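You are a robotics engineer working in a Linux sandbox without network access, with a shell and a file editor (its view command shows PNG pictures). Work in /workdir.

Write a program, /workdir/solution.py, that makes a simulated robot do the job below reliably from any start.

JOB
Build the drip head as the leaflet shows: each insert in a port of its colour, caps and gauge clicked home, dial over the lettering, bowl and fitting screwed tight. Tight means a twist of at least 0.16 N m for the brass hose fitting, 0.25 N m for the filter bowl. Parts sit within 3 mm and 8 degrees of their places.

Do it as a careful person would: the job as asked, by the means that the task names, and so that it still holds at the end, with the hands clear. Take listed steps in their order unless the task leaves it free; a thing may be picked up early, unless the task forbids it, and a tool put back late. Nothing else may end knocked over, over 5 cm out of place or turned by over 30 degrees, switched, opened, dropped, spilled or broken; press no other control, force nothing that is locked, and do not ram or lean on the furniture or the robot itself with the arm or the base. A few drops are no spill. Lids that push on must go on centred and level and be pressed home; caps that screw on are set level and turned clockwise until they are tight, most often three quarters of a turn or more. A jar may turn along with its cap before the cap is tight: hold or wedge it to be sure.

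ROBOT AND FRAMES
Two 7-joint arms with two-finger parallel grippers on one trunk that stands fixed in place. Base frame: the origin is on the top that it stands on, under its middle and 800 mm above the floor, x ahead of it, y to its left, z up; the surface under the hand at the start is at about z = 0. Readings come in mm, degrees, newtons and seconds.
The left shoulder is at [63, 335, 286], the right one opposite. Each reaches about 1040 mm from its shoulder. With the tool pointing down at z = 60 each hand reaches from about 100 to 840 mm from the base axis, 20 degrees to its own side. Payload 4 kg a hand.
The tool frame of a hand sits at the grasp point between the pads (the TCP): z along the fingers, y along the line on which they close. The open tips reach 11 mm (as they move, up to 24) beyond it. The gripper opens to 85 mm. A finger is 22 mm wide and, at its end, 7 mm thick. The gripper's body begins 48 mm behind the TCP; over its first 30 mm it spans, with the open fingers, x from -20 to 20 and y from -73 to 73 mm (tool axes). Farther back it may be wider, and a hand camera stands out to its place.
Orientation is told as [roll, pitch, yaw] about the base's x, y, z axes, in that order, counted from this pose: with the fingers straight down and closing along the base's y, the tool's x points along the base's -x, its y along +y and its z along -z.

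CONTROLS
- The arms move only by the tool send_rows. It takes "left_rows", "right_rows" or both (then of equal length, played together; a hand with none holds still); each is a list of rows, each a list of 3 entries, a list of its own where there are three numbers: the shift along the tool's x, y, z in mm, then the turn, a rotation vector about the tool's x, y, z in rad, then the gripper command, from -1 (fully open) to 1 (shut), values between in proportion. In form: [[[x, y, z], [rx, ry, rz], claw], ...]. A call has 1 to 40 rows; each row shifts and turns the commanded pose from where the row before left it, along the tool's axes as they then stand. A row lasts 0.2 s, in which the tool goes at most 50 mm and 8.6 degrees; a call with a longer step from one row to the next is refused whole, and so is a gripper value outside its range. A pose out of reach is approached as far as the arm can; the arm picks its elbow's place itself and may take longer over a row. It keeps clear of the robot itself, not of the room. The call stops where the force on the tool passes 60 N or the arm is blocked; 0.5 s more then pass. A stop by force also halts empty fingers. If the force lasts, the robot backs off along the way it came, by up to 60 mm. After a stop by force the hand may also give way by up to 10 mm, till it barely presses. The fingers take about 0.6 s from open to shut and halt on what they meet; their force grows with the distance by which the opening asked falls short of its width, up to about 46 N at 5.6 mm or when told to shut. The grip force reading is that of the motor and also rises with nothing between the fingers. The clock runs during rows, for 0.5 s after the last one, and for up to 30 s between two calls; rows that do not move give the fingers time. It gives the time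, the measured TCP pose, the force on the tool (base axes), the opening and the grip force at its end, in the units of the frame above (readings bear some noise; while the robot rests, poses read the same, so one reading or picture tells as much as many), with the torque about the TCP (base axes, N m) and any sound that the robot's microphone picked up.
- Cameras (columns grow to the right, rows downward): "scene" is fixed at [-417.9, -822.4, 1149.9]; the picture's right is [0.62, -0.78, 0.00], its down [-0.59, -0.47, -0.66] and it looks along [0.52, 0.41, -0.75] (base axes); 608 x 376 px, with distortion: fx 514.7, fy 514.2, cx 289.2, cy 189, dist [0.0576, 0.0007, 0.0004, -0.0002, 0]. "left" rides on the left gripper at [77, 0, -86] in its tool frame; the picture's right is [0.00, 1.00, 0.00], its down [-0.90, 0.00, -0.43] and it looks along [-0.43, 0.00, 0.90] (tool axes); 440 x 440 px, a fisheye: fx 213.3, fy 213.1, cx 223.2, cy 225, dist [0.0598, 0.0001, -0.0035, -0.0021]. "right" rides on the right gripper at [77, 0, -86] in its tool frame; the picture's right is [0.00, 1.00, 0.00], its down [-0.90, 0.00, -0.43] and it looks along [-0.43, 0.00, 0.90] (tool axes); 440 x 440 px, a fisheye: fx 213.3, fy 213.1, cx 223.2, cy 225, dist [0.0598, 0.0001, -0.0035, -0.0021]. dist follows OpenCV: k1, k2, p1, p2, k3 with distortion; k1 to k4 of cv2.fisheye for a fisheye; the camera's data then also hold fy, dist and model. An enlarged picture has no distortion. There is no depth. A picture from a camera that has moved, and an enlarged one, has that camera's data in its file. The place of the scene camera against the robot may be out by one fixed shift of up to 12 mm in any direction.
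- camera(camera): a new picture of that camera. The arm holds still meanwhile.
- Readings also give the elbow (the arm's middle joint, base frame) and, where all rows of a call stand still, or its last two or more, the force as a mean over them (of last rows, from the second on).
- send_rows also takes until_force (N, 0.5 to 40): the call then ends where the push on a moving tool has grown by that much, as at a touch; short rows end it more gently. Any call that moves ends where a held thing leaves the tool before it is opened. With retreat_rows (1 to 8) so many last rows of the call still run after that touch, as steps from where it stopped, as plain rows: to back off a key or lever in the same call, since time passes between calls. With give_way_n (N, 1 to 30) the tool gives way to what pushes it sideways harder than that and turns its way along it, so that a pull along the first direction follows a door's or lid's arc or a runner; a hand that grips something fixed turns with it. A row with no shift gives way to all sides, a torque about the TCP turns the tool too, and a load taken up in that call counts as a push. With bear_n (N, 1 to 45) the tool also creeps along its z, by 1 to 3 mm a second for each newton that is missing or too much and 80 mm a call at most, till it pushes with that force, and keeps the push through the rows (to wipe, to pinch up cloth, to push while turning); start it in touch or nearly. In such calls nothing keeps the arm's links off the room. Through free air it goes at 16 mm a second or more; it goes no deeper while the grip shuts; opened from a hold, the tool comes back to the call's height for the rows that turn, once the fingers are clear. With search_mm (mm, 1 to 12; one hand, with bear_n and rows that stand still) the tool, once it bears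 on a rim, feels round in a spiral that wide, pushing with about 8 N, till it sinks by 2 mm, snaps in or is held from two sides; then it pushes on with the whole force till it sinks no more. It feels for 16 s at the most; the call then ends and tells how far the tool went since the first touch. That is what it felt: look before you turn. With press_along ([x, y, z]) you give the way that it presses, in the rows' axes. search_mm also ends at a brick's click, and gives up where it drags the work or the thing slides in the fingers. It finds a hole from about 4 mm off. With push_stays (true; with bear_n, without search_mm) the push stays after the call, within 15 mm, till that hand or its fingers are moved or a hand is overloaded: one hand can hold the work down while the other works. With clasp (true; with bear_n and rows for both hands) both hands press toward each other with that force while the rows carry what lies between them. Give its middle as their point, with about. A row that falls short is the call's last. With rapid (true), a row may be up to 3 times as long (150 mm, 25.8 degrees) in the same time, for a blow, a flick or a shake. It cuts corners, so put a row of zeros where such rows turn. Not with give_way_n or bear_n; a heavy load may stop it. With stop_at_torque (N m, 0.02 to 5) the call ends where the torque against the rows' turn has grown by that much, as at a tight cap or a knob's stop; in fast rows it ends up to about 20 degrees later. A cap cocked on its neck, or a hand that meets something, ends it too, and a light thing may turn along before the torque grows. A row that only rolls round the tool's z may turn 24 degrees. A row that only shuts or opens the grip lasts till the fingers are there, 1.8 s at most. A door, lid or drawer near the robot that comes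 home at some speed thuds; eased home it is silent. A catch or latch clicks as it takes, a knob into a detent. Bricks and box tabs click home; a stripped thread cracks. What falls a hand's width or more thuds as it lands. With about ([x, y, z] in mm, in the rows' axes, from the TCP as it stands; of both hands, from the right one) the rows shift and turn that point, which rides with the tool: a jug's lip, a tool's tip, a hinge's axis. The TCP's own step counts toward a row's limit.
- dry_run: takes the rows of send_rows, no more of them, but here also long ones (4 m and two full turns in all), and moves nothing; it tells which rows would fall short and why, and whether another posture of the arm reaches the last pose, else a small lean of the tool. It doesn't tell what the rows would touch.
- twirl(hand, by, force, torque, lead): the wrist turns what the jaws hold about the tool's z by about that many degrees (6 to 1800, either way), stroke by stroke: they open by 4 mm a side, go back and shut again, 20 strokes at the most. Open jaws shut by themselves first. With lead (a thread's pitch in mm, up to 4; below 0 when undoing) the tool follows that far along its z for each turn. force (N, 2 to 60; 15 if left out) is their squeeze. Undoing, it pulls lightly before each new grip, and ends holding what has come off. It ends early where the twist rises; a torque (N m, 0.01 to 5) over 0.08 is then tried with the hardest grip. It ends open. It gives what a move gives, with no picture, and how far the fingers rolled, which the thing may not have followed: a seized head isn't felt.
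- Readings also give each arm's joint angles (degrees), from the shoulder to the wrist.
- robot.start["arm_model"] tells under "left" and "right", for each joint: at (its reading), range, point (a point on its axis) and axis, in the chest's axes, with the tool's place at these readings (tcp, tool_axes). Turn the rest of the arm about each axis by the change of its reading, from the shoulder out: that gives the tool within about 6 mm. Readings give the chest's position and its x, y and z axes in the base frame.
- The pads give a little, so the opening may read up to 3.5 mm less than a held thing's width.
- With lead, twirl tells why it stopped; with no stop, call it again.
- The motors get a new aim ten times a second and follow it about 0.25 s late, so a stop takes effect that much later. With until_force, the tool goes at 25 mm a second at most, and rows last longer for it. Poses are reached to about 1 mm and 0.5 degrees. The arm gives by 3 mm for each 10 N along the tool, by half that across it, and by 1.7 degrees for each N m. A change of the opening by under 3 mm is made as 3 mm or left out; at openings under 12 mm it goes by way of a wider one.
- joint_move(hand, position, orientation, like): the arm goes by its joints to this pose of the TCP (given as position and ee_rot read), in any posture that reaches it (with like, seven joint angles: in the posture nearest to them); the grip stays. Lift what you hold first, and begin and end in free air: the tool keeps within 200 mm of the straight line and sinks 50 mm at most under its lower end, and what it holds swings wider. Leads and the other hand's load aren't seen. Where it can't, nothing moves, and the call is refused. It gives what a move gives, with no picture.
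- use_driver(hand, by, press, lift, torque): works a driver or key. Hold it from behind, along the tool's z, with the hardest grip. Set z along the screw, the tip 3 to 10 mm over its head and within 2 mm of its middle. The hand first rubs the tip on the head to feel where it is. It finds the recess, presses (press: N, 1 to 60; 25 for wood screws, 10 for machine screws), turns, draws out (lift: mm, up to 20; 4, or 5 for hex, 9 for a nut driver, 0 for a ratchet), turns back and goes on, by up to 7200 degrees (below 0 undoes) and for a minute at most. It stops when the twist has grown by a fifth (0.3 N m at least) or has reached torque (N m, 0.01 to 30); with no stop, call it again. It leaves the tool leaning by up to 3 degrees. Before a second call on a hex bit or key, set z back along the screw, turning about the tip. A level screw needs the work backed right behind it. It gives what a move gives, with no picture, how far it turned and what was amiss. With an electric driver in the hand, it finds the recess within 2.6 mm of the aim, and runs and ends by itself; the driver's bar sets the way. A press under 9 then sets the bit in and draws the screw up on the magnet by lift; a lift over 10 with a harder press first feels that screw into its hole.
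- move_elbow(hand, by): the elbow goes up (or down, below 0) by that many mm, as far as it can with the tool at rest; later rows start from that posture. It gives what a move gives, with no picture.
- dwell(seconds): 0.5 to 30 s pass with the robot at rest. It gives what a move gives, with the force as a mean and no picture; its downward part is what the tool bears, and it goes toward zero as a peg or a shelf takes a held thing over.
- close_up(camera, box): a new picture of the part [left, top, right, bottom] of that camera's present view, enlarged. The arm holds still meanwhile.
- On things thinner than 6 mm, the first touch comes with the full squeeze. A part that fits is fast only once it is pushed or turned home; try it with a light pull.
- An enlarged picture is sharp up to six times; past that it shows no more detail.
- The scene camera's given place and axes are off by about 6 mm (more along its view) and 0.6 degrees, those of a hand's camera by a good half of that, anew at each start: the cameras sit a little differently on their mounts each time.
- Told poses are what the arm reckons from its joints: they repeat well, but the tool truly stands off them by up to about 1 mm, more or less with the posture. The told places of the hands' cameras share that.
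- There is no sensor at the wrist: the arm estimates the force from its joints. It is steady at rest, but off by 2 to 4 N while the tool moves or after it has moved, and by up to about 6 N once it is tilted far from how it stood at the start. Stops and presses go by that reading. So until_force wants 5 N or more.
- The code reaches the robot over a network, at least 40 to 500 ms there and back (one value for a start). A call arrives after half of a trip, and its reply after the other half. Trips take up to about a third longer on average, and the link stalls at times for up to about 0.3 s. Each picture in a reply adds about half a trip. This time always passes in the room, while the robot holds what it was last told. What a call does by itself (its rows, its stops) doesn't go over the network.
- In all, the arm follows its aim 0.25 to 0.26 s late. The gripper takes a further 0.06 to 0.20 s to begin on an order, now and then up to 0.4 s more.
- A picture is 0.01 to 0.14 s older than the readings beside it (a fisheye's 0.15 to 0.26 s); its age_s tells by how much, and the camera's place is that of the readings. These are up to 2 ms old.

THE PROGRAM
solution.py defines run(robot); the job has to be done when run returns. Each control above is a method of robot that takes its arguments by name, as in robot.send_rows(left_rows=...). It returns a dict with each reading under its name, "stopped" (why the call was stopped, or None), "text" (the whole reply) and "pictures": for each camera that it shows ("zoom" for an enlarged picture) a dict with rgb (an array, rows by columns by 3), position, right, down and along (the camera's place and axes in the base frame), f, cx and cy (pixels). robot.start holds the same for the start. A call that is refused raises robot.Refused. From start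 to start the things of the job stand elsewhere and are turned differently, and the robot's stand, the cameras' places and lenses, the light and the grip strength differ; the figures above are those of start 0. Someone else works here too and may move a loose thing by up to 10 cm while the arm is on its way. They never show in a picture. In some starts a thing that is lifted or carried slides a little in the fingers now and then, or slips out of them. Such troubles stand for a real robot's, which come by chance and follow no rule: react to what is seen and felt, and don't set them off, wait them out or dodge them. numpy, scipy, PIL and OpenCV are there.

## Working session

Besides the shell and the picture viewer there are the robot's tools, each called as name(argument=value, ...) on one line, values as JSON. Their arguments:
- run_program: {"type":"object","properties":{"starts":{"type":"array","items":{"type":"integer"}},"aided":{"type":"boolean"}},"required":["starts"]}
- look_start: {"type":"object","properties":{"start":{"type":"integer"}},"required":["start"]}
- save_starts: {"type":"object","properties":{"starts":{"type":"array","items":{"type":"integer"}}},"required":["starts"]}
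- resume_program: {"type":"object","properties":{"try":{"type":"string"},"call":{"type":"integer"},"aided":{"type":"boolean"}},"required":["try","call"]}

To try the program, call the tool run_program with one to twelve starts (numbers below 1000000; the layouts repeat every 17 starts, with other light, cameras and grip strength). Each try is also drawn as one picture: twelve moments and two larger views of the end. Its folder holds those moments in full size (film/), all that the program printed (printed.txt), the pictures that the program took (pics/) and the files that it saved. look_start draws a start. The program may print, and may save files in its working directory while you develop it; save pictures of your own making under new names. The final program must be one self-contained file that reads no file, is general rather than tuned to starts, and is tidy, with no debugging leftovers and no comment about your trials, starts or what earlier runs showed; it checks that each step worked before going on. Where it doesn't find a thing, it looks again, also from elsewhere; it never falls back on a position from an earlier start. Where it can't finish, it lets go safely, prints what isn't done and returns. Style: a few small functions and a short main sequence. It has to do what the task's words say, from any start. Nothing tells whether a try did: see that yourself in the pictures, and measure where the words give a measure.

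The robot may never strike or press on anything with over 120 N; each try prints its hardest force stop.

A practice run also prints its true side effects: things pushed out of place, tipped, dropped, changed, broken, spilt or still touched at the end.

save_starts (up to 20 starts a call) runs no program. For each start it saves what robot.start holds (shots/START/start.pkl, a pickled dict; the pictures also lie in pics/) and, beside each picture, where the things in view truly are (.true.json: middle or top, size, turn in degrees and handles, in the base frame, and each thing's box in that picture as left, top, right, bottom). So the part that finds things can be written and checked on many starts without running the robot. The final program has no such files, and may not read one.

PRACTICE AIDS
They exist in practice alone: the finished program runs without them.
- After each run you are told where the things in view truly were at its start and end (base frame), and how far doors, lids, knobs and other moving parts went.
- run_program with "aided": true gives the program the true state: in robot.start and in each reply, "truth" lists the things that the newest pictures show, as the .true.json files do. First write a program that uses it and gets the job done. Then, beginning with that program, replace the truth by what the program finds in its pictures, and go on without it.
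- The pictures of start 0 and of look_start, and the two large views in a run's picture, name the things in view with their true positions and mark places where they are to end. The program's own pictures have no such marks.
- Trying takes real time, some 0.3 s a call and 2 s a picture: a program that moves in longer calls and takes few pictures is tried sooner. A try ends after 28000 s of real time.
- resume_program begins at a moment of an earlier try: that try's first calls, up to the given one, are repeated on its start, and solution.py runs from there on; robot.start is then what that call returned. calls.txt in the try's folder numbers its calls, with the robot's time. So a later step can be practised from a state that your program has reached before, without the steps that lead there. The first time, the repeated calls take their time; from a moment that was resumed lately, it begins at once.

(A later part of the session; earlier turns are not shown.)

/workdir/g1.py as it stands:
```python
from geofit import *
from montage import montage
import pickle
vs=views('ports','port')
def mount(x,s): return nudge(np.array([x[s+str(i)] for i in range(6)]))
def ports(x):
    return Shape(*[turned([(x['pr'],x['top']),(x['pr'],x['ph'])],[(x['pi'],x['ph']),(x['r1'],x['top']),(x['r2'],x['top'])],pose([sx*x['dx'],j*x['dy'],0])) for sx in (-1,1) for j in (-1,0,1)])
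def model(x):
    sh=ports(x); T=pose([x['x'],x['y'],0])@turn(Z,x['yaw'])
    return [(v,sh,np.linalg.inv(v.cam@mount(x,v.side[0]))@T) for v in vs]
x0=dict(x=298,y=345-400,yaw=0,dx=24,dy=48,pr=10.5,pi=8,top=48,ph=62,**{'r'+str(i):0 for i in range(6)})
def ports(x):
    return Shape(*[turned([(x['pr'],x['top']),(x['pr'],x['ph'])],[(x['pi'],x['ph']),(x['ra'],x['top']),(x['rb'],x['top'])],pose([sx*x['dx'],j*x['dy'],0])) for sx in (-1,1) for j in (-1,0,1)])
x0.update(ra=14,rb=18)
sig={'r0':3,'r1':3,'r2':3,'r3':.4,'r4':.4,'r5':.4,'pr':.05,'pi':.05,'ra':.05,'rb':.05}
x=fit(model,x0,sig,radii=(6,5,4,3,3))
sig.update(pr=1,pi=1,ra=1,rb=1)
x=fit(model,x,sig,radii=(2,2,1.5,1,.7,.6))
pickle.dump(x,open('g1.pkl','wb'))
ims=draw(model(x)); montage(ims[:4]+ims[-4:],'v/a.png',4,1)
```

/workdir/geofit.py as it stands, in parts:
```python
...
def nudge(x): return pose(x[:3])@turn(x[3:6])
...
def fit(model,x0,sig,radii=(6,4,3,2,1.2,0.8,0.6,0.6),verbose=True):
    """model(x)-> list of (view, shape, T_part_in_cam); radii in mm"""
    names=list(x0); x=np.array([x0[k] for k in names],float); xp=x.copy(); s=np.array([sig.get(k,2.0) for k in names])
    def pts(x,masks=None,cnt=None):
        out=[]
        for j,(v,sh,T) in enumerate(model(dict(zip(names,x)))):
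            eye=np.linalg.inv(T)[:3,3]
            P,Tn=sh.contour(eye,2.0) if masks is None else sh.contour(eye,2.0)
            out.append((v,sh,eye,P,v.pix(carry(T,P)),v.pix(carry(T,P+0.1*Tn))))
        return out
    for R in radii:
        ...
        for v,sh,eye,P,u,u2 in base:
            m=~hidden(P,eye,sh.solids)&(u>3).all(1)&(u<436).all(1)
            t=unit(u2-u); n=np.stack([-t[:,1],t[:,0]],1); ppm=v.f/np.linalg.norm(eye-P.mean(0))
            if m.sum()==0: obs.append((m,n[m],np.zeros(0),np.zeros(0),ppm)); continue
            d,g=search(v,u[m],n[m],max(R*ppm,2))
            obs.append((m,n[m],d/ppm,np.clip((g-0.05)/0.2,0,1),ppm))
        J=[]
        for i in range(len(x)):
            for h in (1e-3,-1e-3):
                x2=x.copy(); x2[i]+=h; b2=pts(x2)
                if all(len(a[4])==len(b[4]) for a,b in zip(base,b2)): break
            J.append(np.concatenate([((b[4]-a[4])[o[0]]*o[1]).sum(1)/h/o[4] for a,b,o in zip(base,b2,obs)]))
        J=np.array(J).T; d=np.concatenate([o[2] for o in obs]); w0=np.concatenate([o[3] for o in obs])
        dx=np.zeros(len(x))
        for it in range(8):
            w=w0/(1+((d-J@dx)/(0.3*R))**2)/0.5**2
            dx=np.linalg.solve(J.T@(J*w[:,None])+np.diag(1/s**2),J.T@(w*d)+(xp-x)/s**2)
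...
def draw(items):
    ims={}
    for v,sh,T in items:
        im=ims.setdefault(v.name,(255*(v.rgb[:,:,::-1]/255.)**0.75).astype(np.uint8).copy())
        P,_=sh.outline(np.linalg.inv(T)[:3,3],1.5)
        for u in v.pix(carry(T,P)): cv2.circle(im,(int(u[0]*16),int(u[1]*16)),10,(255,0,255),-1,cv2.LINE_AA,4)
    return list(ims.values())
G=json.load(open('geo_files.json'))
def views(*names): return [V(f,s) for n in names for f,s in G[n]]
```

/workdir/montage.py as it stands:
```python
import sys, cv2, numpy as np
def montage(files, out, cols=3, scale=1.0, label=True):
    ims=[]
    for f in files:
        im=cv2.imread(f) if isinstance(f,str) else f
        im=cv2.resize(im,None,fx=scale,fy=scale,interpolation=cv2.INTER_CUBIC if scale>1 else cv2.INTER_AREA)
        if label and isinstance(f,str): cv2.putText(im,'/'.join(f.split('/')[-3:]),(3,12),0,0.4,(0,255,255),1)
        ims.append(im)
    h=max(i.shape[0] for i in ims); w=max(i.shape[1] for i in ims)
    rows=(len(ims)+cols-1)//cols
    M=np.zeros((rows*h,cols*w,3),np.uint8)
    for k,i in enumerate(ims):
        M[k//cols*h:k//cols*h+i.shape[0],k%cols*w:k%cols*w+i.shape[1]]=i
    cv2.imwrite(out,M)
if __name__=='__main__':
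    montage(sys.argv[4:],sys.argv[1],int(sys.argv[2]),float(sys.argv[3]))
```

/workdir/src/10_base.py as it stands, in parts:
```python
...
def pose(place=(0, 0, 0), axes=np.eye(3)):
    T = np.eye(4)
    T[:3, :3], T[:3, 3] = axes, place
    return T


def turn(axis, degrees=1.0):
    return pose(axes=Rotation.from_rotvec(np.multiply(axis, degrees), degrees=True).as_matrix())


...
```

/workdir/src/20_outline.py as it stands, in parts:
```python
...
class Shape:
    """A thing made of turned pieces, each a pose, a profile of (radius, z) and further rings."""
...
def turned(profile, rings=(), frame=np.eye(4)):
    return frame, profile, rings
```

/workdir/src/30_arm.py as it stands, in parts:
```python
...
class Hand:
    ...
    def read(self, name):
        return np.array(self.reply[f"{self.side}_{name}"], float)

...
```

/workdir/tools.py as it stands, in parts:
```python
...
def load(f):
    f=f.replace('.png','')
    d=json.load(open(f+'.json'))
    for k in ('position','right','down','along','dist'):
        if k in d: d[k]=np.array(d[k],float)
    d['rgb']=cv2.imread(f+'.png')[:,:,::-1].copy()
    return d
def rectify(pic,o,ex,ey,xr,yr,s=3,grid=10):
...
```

View /workdir/v/a.png

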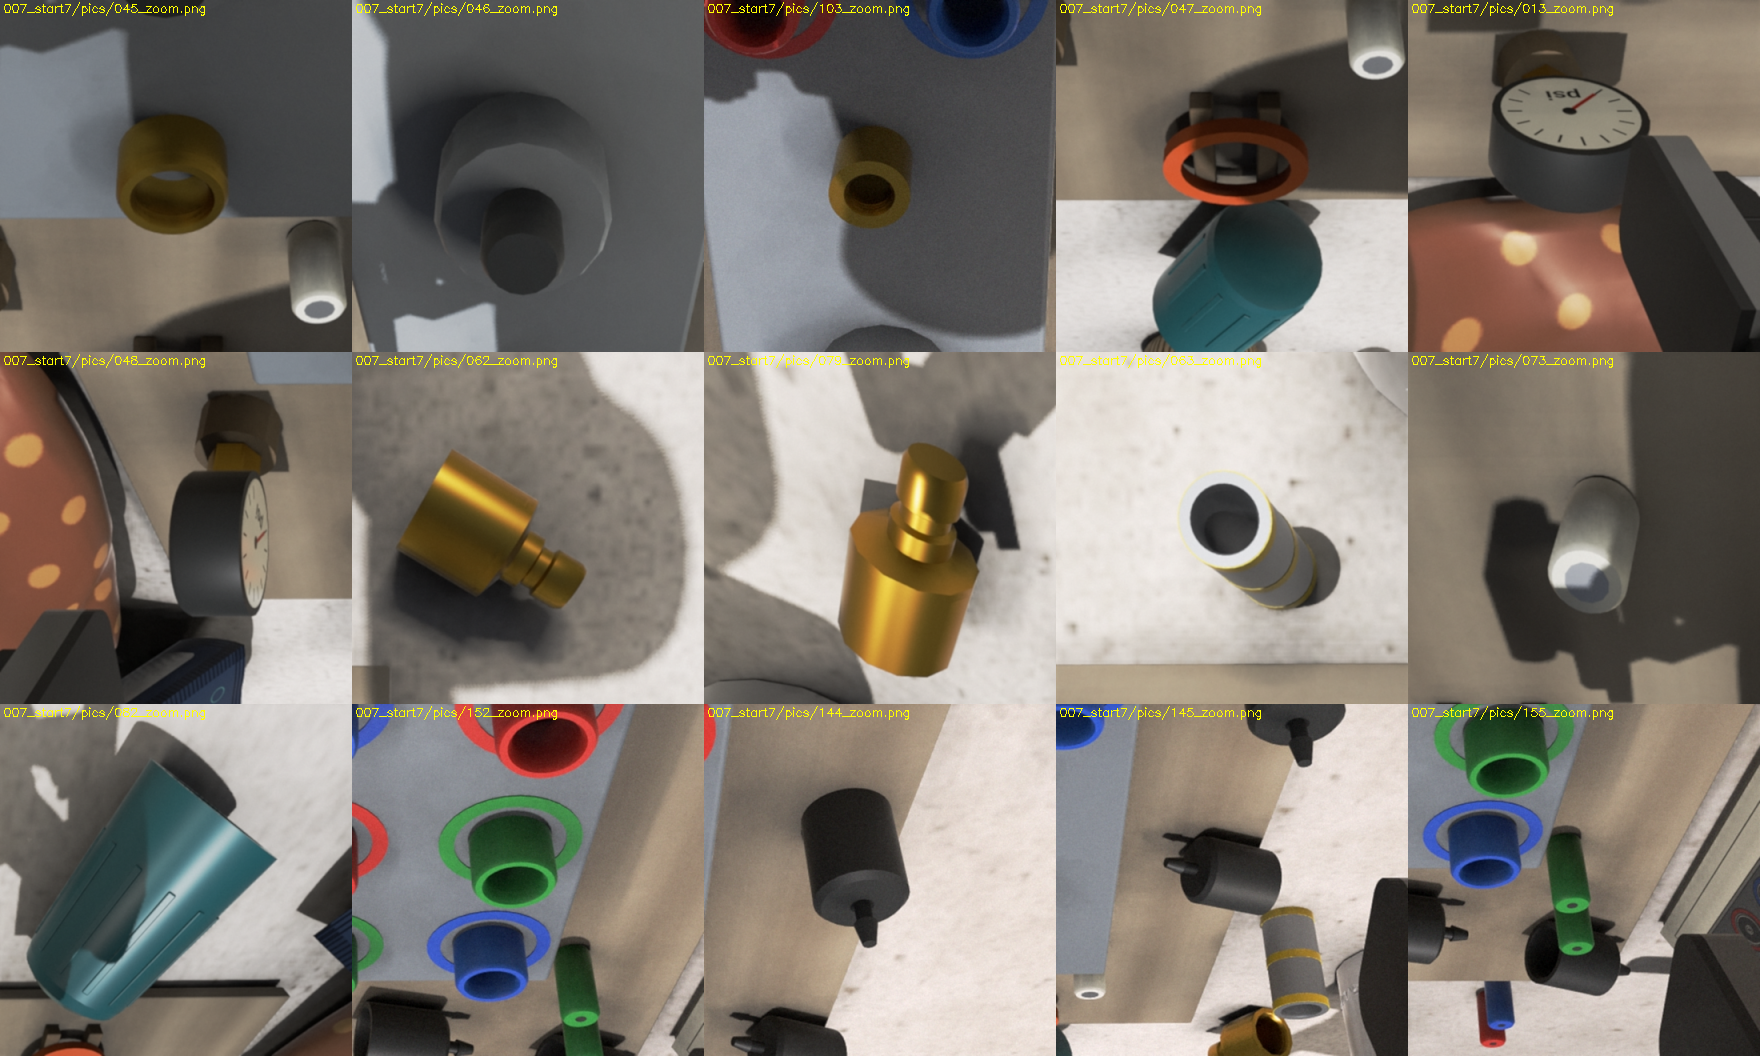

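```bash
cd /workdir; sed -i "s/,r1=14,r2=18,/,/; /^x0\['ra'\]=x0/d" g1.py; time python3 g1.py
```

```text
med res 0.725 {'x': 300.41, 'y': -58.5, 'yaw': -0.09, 'dx': 27.71, 'dy': 54.53, 'pr': 10.14, 'pi': 8.86, 'top': 48.6, 'ph': 64.1, 'r0': 3.79, 'r1': 7.71, 'r2': -25.31, 'r3': 0.76, 'r4': -0.35, 'r5': -0.35, 'ra': 13.67, 'rb': 18.03}
med res 0.376 {'x': 300.39, 'y': -59.11, 'yaw': -0.21, 'dx': 27.75, 'dy': 54.93, 'pr': 10.0, 'pi': 9.54, 'top': 49.13, 'ph': 63.43, 'r0': 4.7, 'r1': 5.66, 'r2': -25.58, 'r3': 0.35, 'r4': -0.59, 'r5': -0.26, 'ra': 13.8, 'rb': 18.1}
real	0m6.471s
user	0m7.524s
sys	0m0.183s
```

```bash
cd /workdir; cat > g0.py <<'E'
from geofit import *
from tools import rectify
from montage import montage
ims=[]
for f,s in G['ports'][:1]+G['ports'][2:3]+G['ports'][5:7]:
    ims.append(rectify(load(f),[298,345-400,45],[0,1,0],[1,0,0],(-90,90),(-55,55),4,10))
montage(ims,'v/a.png',2,1)
E
python3 g0.py
```

```text
(no output)
```

View /workdir/v/a.png

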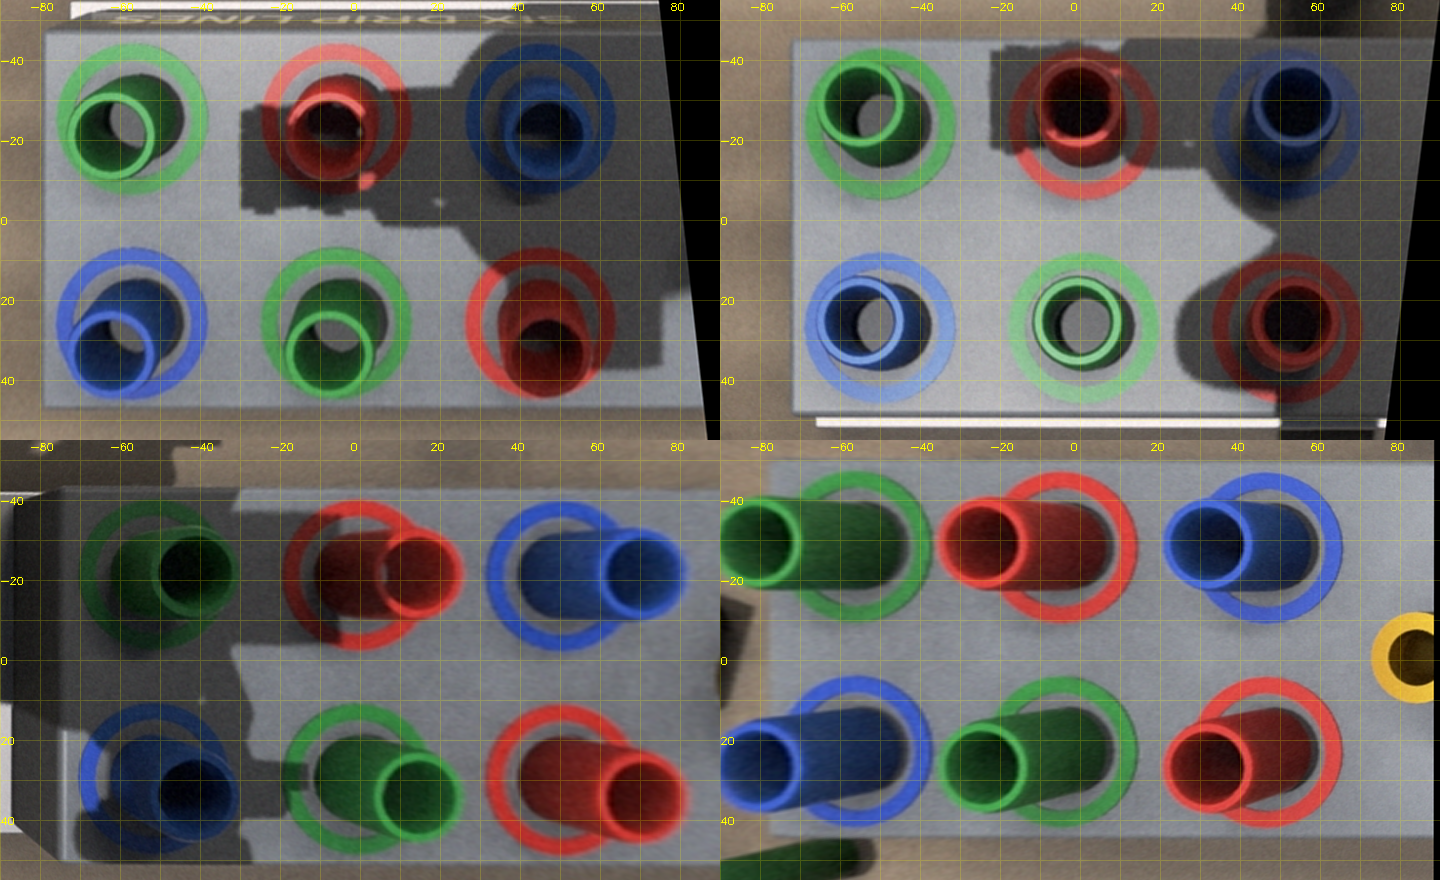

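```bash
cd /workdir; sed -i "s/^x0=dict(x=298.*/x0=dict(x=299,y=-57.5,yaw=0,dx=25.7,dy=51.5,pr=10.5,pi=8.4,top=45,ph=60,**{'r'+str(i):0 for i in range(6)}); x0['r0']=3.3; x0['r1']=1.5/; s/radii=(6,5,4,3,3)/radii=(2.5,2,2,1.5)/; s/ra=14,rb=18/ra=14.7,rb=18.8/" g1.py; time python3 g1.py
```

```text
med res 0.173 {'x': 298.76, 'y': -57.52, 'yaw': -0.09, 'dx': 25.48, 'dy': 50.97, 'pr': 10.6, 'pi': 8.25, 'top': 49.17, 'ph': 63.46, 'r0': 2.51, 'r1': 2.67, 'r2': -3.61, 'r3': 0.09, 'r4': 0.22, 'r5': 0.13, 'ra': 14.67, 'rb': 18.85}
med res 0.147 {'x': 298.79, 'y': -57.63, 'yaw': -0.16, 'dx': 25.55, 'dy': 51.12, 'pr': 10.81, 'pi': 8.27, 'top': 49.29, 'ph': 63.56, 'r0': 2.72, 'r1': 3.05, 'r2': -4.33, 'r3': 0.15, 'r4': 0.16, 'r5': 0.19, 'ra': 14.73, 'rb': 18.9}
real	0m5.842s
user	0m6.967s
sys	0m0.100s
```

View /workdir/v/a.png

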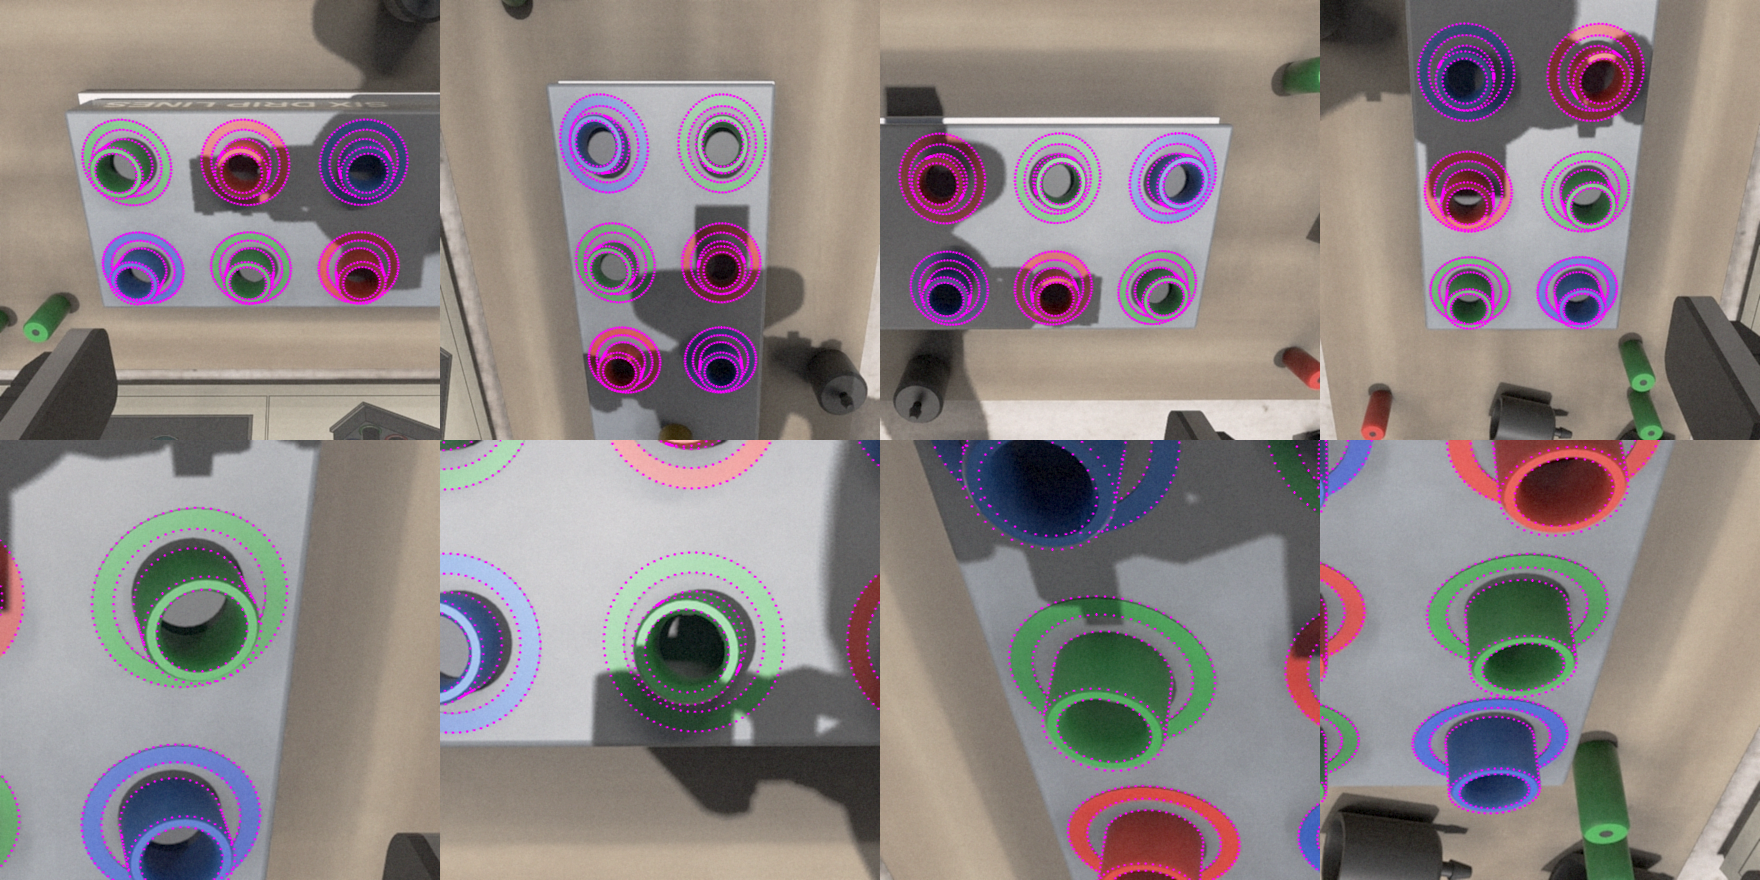

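```bash
cd /workdir; cat > g2.py <<'E'
from geofit import *
from montage import montage
import pickle
x0=pickle.load(open('g1.pkl','rb'))
VS={n:views(n) for n in G}
def mount(x,s): return nudge(np.array([x[s+str(i)] for i in range(6)]))
def C(v,x,T): return np.linalg.inv(v.cam@mount(x,v.side[0]))@T
def ports(x):
    return Shape(*[turned([(x['pr'],x['top']),(x['pr'],x['ph'])],[(x['pi'],x['ph']),(x['ra'],x['top']+.5),(x['rb'],x['top']+.5)],pose([sx*x['dx'],j*x['dy'],0])) for sx in (-1,1) for j in (-1,0,1)])
def model(x):
    T=pose([x['x'],x['y'],0])@turn(Z,x['yaw']); out=[]
    sh=ports(x); out+=[(v,sh,C(v,x,T)) for v in VS['ports']+VS['port']]
    sh=Shape(turned([(x['sr'],x['top']),(x['sr'],x['sh'])],[(x['si'],x['sh'])],pose([0,x['sy'],0])))
    out+=[(v,sh,C(v,x,T)) for v in VS['sock'] if v.side=='right']
    sh=Shape(turned([(x['cr'],0),(x['cr'],x['c1']),(x['c2r'],x['c2']),(2.4,x['c2']),(2.4,x['c3']),(x['c3r'],x['c3']),(x['c4r'],47)]))
    out+=[(v,sh,C(v,x,pose([x['cx'],x['cy'],13]))) for v in VS['capup']]
    sh=Shape(turned([(x['ir'],0),(x['ir'],x['i1']),(x['i2r'],28)],[(2.3,28)]))
    out+=[(v,sh,C(v,x,pose([x['ix'],x['iy'],13]))) for v in VS['ins']]
    return out
x0.update(sr=10.5,sh=66,si=6.5,sy=93,cr=14,c1=30.5,c2r=12,c2=33,c3=39,c3r=3.2,c4r=2,cx=205.5,cy=15,ir=7,i1=27.3,i2r=6.3,ix=364.5,iy=-170)
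sig={'r0':3,'r1':3,'r2':3,'r3':.4,'r4':.4,'r5':.4}
for k in 'sr si cr c2r c3r c4r ir i2r i1'.split(): sig[k]=.3
x=fit(model,x0,sig,radii=(3,2,2,1.5,1,.7,.6))
pickle.dump(x,open('g2.pkl','wb'))
ims=draw(model(x)); montage([ims[i] for i in (15,18,20,22,26,27,33,34)],'v/a.png',4,1)
E
time python3 g2.py
```

```text
Traceback (most recent call last):
  File "/workdir/g2.py", line 23, in <module>
    x=fit(model,x0,sig,radii=(3,2,2,1.5,1,.7,.6))
  File "/workdir/geofit.py", line 45, in fit
    J.append(np.concatenate([((b[4]-a[4])[o[0]]*o[1]).sum(1)/h/o[4] for a,b,o in zip(base,b2,obs)]))
                               ~~~~^~~~~
ValueError: operands could not be broadcast together with shapes (207,2) (209,2) 

real	0m2.111s
user	0m2.003s
sys	0m0.253s
```

View /workdir/v/a.png

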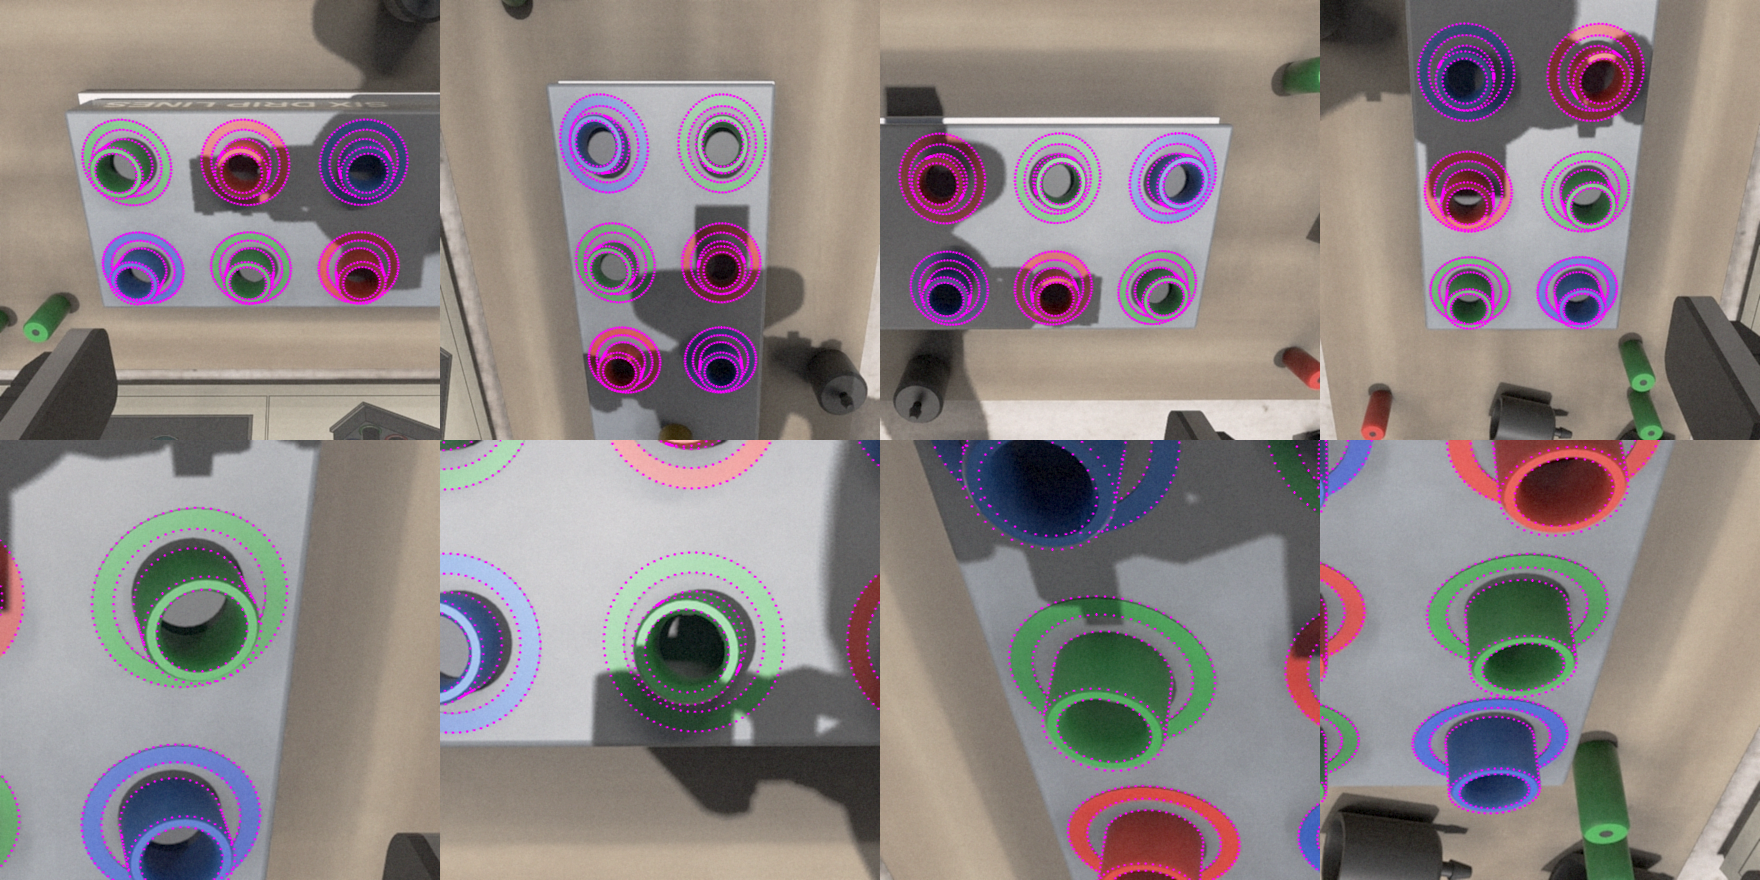

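```bash
cd /workdir; sed -i "s/x=np.array(\[x0\[k\] for k in names\],float); xp/x=np.array([x0[k] for k in names],float)+np.random.RandomState(1).uniform(-.03,.03,len(names)); xp/; s/for h in (1e-3,-1e-3)/for h in (1e-5,-1e-5)/" geofit.py; time python3 g2.py
```

```text
med res 0.151 {'x': 298.61, 'y': -57.28, 'yaw': -0.02, 'dx': 25.24, 'dy': 50.48, 'pr': 10.61, 'pi': 8.16, 'top': 48.72, 'ph': 63.3, 'r0': 2.19, 'r1': 2.53, 'r2': -1.37, 'r3': 0.13, 'r4': 0.3, 'r5': 0.09, 'ra': 14.54, 'rb': 18.67, 'sr': 9.8, 'sh': 65.42, 'si': 6.34, 'sy': 92.77, 'cr': 14.05, 'c1': 30.9, 'c2r': 12.07, 'c2': 32.95, 'c3': 39.63, 'c3r': 3.29, 'c4r': 1.98, 'cx': 204.86, 'cy': 15.45, 'ir': 7.42, 'i1': 27.42, 'i2r': 6.13, 'ix': 364.25, 'iy': -168.02}
real	0m9.463s
user	0m10.195s
sys	0m0.248s
```

```bash
cd /workdir; python3 - <<'E'
import pickle
for s in (0,1,2,3,7):
    d=pickle.load(open(f'shots/{s}/start.pkl','rb'))
    for c in ('left','right'):
        p=d['pictures'][c]; print(s,c,p['f'],p['fy'],p['cx'],p['cy'],p['dist'],(p['position']-d[c+'_position']).round(1),p['along'],p['right'])
E
cat > g3.py <<'E'
src=open('g2.py').read().split('x0.update')[0]; exec(src)
x0=pickle.load(open('g2.pkl','rb')); x0['rf']=0; x0['iy']=-170
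def C(v,x,T):
    M=np.linalg.inv(v.cam@mount(x,v.side[0]))@T
    v.f=v.__dict__.setdefault('f0',v.f)*(1+x[v.side[0]+'f']/100)
    return M
sig={'r0':3,'r1':3,'r2':3,'r3':.4,'r4':.4,'r5':.4,'rf':1}
for k in 'sr si cr c2r c3r c4r ir i2r i1'.split(): sig[k]=.3
x=fit(model,x0,sig,radii=(2,1.5,1,.7,.6))
pickle.dump(x,open('g3.pkl','wb'))
ims=draw(model(x)); montage([ims[i] for i in (15,18,20,22,26,27,33,34)],'v/a.png',4,.8)
E
python3 g3.py
```

```text
0 left 213.3 213.1 223.2 225.0 [ 0.0598  0.0001 -0.0035 -0.0021] [-76.4  -0.4  86.7] [ 4.298e-01  7.000e-04 -9.029e-01] [9.0e-04 1.0e+00 1.1e-03]
0 right 213.3 213.1 223.2 225.0 [ 0.0598  0.0001 -0.0035 -0.0021] [-76.8   0.5  85.7] [ 4.300e-01  7.000e-04 -9.028e-01] [9.0e-04 1.0e+00 1.3e-03]
1 left 213.3 213.1 223.2 225.0 [ 0.0598  0.0001 -0.0035 -0.0021] [-77.3   0.9  86.8] [ 0.4311 -0.0031 -0.9024] [ 0.0015  1.     -0.0028]
1 right 213.3 213.1 223.2 225.0 [ 0.0598  0.0001 -0.0035 -0.0021] [-76.9   0.2  85.7] [ 0.4298 -0.002  -0.903 ] [ 0.0025  1.     -0.0011]
2 left 213.3 213.1 223.2 225.0 [ 0.0598  0.0001 -0.0035 -0.0021] [-77.2   0.   86.9] [ 0.4309 -0.0013 -0.9024] [ 6.0e-04  1.0e+00 -1.3e-03]
2 right 213.3 213.1 223.2 225.0 [ 0.0598  0.0001 -0.0035 -0.0021] [-76.7   0.   85.8] [ 0.4311 -0.0015 -0.9024] [ 5.0e-04  1.0e+00 -1.4e-03]
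3 left 213.3 213.1 223.2 225.0 [ 0.0598  0.0001 -0.0035 -0.0021] [-76.5   0.7  86.8] [ 0.4308 -0.0023 -0.9024] [ 0.0016  1.     -0.0017]
3 right 213.3 213.1 223.2 225.0 [ 0.0598  0.0001 -0.0035 -0.0021] [-77.3   0.4  85.7] [ 0.4295 -0.0012 -0.903 ] [ 1.7e-03  1.0e+00 -4.0e-04]
7 left 213.3 213.1 223.2 225.0 [ 0.0598  0.0001 -0.0035 -0.0021] [-76.5  -0.5  86.8] [ 0.4303 -0.0011 -0.9027] [-9.0e-04  1.0e+00 -1.7e-03]
7 right 213.3 213.1 223.2 225.0 [ 0.0598  0.0001 -0.0035 -0.0021] [-76.2   0.5  85.7] [ 4.315e-01 -7.000e-04 -9.021e-01] [ 8.e-04  1.e+00 -4.e-04]
med res 0.152 {'x': 298.58, 'y': -57.22, 'yaw': -0.0, 'dx': 25.18, 'dy': 50.38, 'pr': 10.58, 'pi': 8.15, 'top': 48.65, 'ph': 63.2, 'r0': 2.35, 'r1': 2.5, 'r2': -1.83, 'r3': 0.15, 'r4': 0.26, 'r5': 0.06, 'ra': 14.51, 'rb': 18.63, 'sr': 9.53, 'sh': 65.02, 'si': 6.25, 'sy': 92.88, 'cr': 14.03, 'c1': 30.85, 'c2r': 12.05, 'c2': 32.9, 'c3': 39.57, 'c3r': 3.28, 'c4r': 1.97, 'cx': 205.02, 'cy': 15.34, 'ir': 6.97, 'i1': 27.07, 'i2r': 6.08, 'ix': 365.07, 'iy': -170.91, 'rf': 0.46}
```

```bash
cd /workdir; cat > g4.py <<'E'
from geofit import *
from montage import montage
import pickle
g=pickle.load(open('g3.pkl','rb'))
VS={n:[v for v in views(n) if v.side=='left'] for n in G}
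def mount(x): return nudge(np.array([x['l'+str(i)] for i in range(6)]))
def C(v,x,T): return np.linalg.inv(v.cam@mount(x))@T
def m1(x):
    out=[]
    sh=Shape(turned([(x['or'],0),(x['or'],6)],[(x['oi'],6)]))
    out+=[(v,sh,C(v,x,pose([x['ox'],x['oy'],21]))) for v in VS['seal']]
    return out
x0={'l'+str(i):0 for i in range(6)}; x0.update({'or':27,'oi':21.5,'ox':298,'oy':345})
sig={'l0':3,'l1':3,'l2':3,'l3':.35,'l4':.35,'l5':.35,'or':.1,'ox':.5,'oy':.5}
x=fit(m1,x0,sig,radii=(6,4,3,2,1.5,1))
def m2(x):
    out=m1(x); T=pose([x['x'],x['y'],0])
    sh=Shape(turned([(x['sr'],x['top']),(x['sr'],x['sh'])],[(x['si'],x['sh'])],pose([0,92.9,0])))
    out+=[(v,sh,C(v,x,T)) for v in VS['sock']]
    sh=Shape(turned([(x['nr'],x['top']),(x['nr'],x['nh'])],[(x['ni'],x['nh'])],pose([0,x['ny'],0])))
    out+=[(v,sh,C(v,x,T)) for v in VS['inlet']]
    sh=Shape(turned([(x['br'],x['top']),(x['br'],x['bh']),(x['gr'],x['bh']),(x['gr'],x['gh'])],[],pose([0,x['by'],0])))
    out+=[(v,sh,C(v,x,T)) for v in VS['boss']]
    sh=Shape(turned([(x['tr'],0),(x['tr'],x['t1']),(x['t2r'],28)],[(x['td'],28)]))
    out+=[(v,sh,C(v,x,pose([x['tx'],x['ty'],13]))) for v in VS['strainer']]
    sh=Shape(turned([(x['fr'],0),(x['fr'],50)],[(x['fi'],50)]))
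    out+=[(v,sh,C(v,x,pose([x['fx'],x['fy'],0]))) for v in VS['screen']]
    return out
x.update(x=298.5,y=-57.3,sr=9.6,sh=65,si=6.25,top=48.7,nr=13,nh=63,ni=10,ny=237,br=20,bh=65,gr=8.5,gh=81,by=168,tr=8,t1=26.5,t2r=6.5,td=4.3,tx=256,ty=259,fr=13.3,fi=9.8,fx=151,fy=259)
for k in 'sr si nr ni br gr tr t2r td fr fi'.split(): sig[k]=.2
x=fit(m2,x,sig,radii=(5,4,3,3,2,2))
for k in 'sr si nr ni br gr tr t2r td fr fi'.split(): sig[k]=1
x=fit(m2,x,sig,radii=(2,1.5,1,.7,.6))
pickle.dump(x,open('g4.pkl','wb'))
ims=draw(m2(x)); montage([ims[i] for i in (4,9,10,14,16,20,23,26)],'v/a.png',4,.8)
E
python3 g4.py
```

```text
med res 0.097 {'l0': 1.77, 'l1': 4.06, 'l2': -6.64, 'l3': 0.09, 'l4': -0.15, 'l5': -0.24, 'or': 27.1, 'oi': 20.38, 'ox': 297.32, 'oy': 344.57}
med res 0.201 {'l0': 2.15, 'l1': 3.86, 'l2': -5.83, 'l3': 0.08, 'l4': -0.28, 'l5': 0.06, 'or': 27.0, 'oi': 20.31, 'ox': 298.1, 'oy': 344.11, 'x': 298.77, 'y': -53.12, 'sr': 9.92, 'sh': 65.46, 'si': 6.1, 'top': 45.99, 'nr': 11.12, 'nh': 64.24, 'ni': 10.03, 'ny': 238.16, 'br': 18.21, 'bh': 67.7, 'gr': 8.92, 'gh': 79.55, 'by': 169.2, 'tr': 7.77, 't1': 28.28, 't2r': 7.33, 'td': 6.22, 'tx': 256.49, 'ty': 257.78, 'fr': 13.51, 'fi': 10.0, 'fx': 151.44, 'fy': 257.93}
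med res 0.116 {'l0': 2.26, 'l1': 3.85, 'l2': -5.23, 'l3': 0.1, 'l4': -0.33, 'l5': 0.18, 'or': 26.95, 'oi': 20.26, 'ox': 298.4, 'oy': 343.77, 'x': 298.49, 'y': -52.66, 'sr': 9.89, 'sh': 65.43, 'si': 6.09, 'top': 46.66, 'nr': 11.49, 'nh': 63.47, 'ni': 9.26, 'ny': 238.71, 'br': 18.05, 'bh': 67.64, 'gr': 8.83, 'gh': 79.41, 'by': 168.94, 'tr': 7.73, 't1': 28.47, 't2r': 7.35, 'td': 7.33, 'tx': 256.34, 'ty': 257.76, 'fr': 13.44, 'fi': 10.02, 'fx': 151.45, 'fy': 258.31}
```

View /workdir/v/a.png

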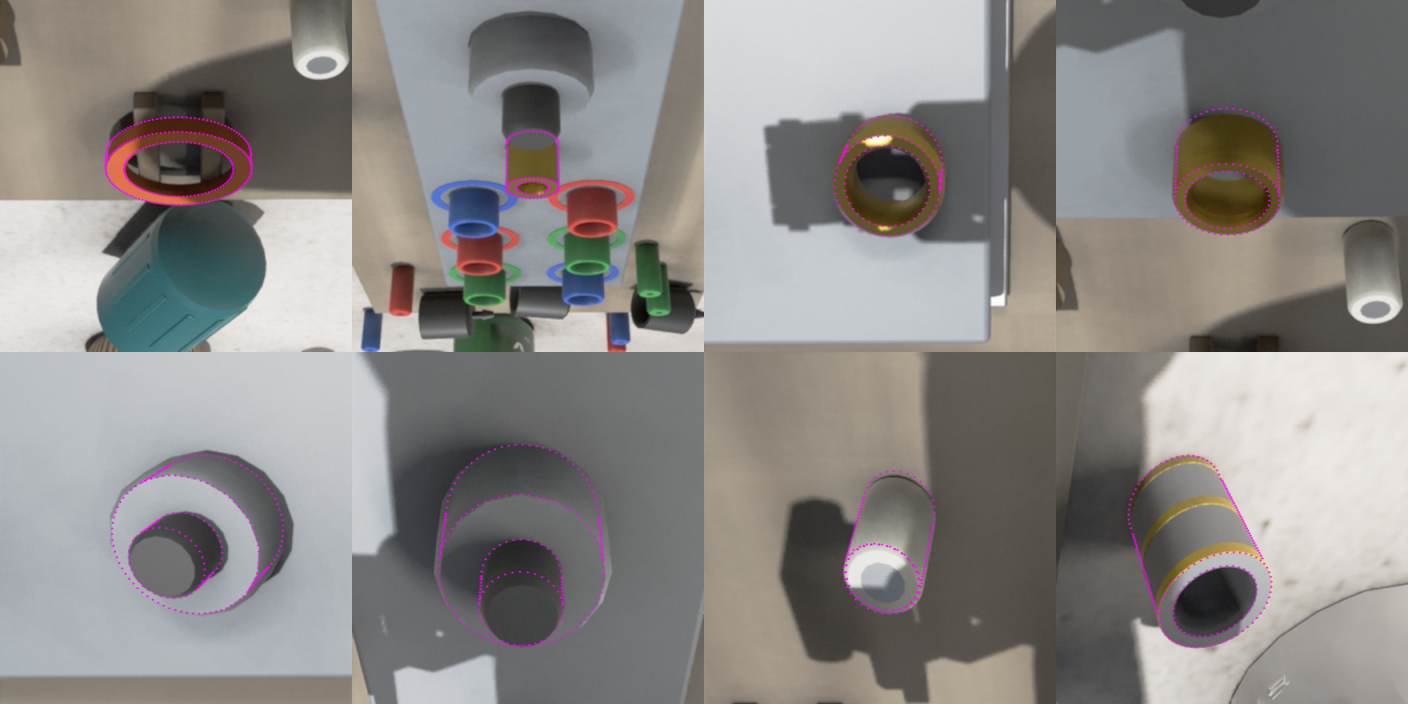

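```bash
cd /workdir; cat > g5.py <<'E'
src=open('g4.py').read().split('def m1')[0]; exec(src)
c=pickle.load(open('g4.pkl','rb'))
def m(x):
    sh=Shape(turned([(x['br'],48.5),(x['br'],x['b1']),(x['b2r'],x['bh']),(x['gr'],x['bh']),(x['gr'],x['gh'])]))
    return [(v,sh,C(v,c,pose([x['x'],x['y'],0]))) for v in VS['boss']]
x=fit(m,dict(x=298.5,y=116.3,br=19.3,b1=66,b2r=18,bh=67.6,gr=8.7,gh=85),{},radii=(2,1.5,1,.7,.6))
ims=draw(m(x))[3:5]
def lying(x): return pose([x['x'],x['y'],x['z']])@turn(Z,x['yaw'])@turn(Y,90)
def m(x):
    sh=Shape(turned([(x['r'],0),(x['r'],x['h1']),(x['r2'],x['h1']),(x['r2'],x['h2']),(x['r3'],x['h3']),(x['r2'],x['h4']),(x['r2'],x['h5']),(x['r4'],58)]))
    return [(v,sh,C(v,c,lying(x)@pose(-29*Z))) for v in VS['fit']]
x=fit(m,dict(x=147,y=430,z=17,yaw=60,r=16.8,h1=33,r2=8,h2=42,r3=6.3,h3=44,h4=46,h5=56,r4=6.5),{'yaw':10,'r':.2,'r2':.2,'r3':.2,'r4':.2,'h2':.3,'h3':.3,'h4':.3,'h5':.3},radii=(4,3,2,1.5,1,.7,.6))
ims+=draw(m(x))[::2]
def m(x):
    sh=Shape(turned([(x['r'],0),(x['r1'],x['h1']),(x['r2'],76)]))
    return [(v,sh,C(v,c,lying(x)@pose(-38*Z))) for v in VS['bowl']]
x=fit(m,dict(x=299,y=447,z=25,yaw=-112,r=25,r1=25,h1=70,r2=20),{'yaw':10,'x':10,'y':10,'r':.5,'r1':.5},radii=(8,8,6,4,3,2,1.5,1,.7,.6))
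ims+=draw(m(x))[::2]
def m(x):
    sh=Shape(turned([(x['r'],-x['t']),(x['r'],x['t'])],[(x['rd'],-x['t'])],turn(Y,90)))
    return [(v,sh,C(v,c,pose([x['x'],x['y'],x['z']])@turn(Z,x['yaw']))) for v in VS['gauge']]
x=fit(m,dict(x=372,y=268,z=62,yaw=0,r=22,t=10,rd=20),{'yaw':3,'x':10,'y':10,'z':10,'r':.3,'t':.3,'rd':.3},radii=(8,8,6,4,3,2))
x=fit(m,x,{},radii=(2,1.5,1,.7,.6))
d=draw(m(x)); ims+=[d[0],d[4]]
montage(ims,'v/a.png',4,.8)
E
python3 g5.py
```

```text
med res 0.146 {'x': 298.45, 'y': 116.28, 'br': 19.46, 'b1': 65.72, 'b2r': 18.05, 'bh': 67.64, 'gr': 8.84, 'gh': 84.37}
med res 0.166 {'x': 147.57, 'y': 428.49, 'z': 16.6, 'yaw': 59.91, 'r': 16.68, 'h1': 31.94, 'r2': 7.94, 'h2': 41.82, 'r3': 6.3, 'h3': 44.08, 'h4': 46.71, 'h5': 56.26, 'r4': 6.77}
med res 0.191 {'x': 298.47, 'y': 444.4, 'z': 26.97, 'yaw': -114.83, 'r': 26.65, 'r1': 25.81, 'h1': 71.06, 'r2': 23.34}
med res 0.503 {'x': 372.42, 'y': 266.59, 'z': 61.66, 'yaw': 4.9, 'r': 21.98, 't': 10.02, 'rd': 22.14}
med res 0.224 {'x': 372.31, 'y': 266.67, 'z': 61.7, 'yaw': 4.92, 'r': 21.98, 't': 9.75, 'rd': 22.09}
```

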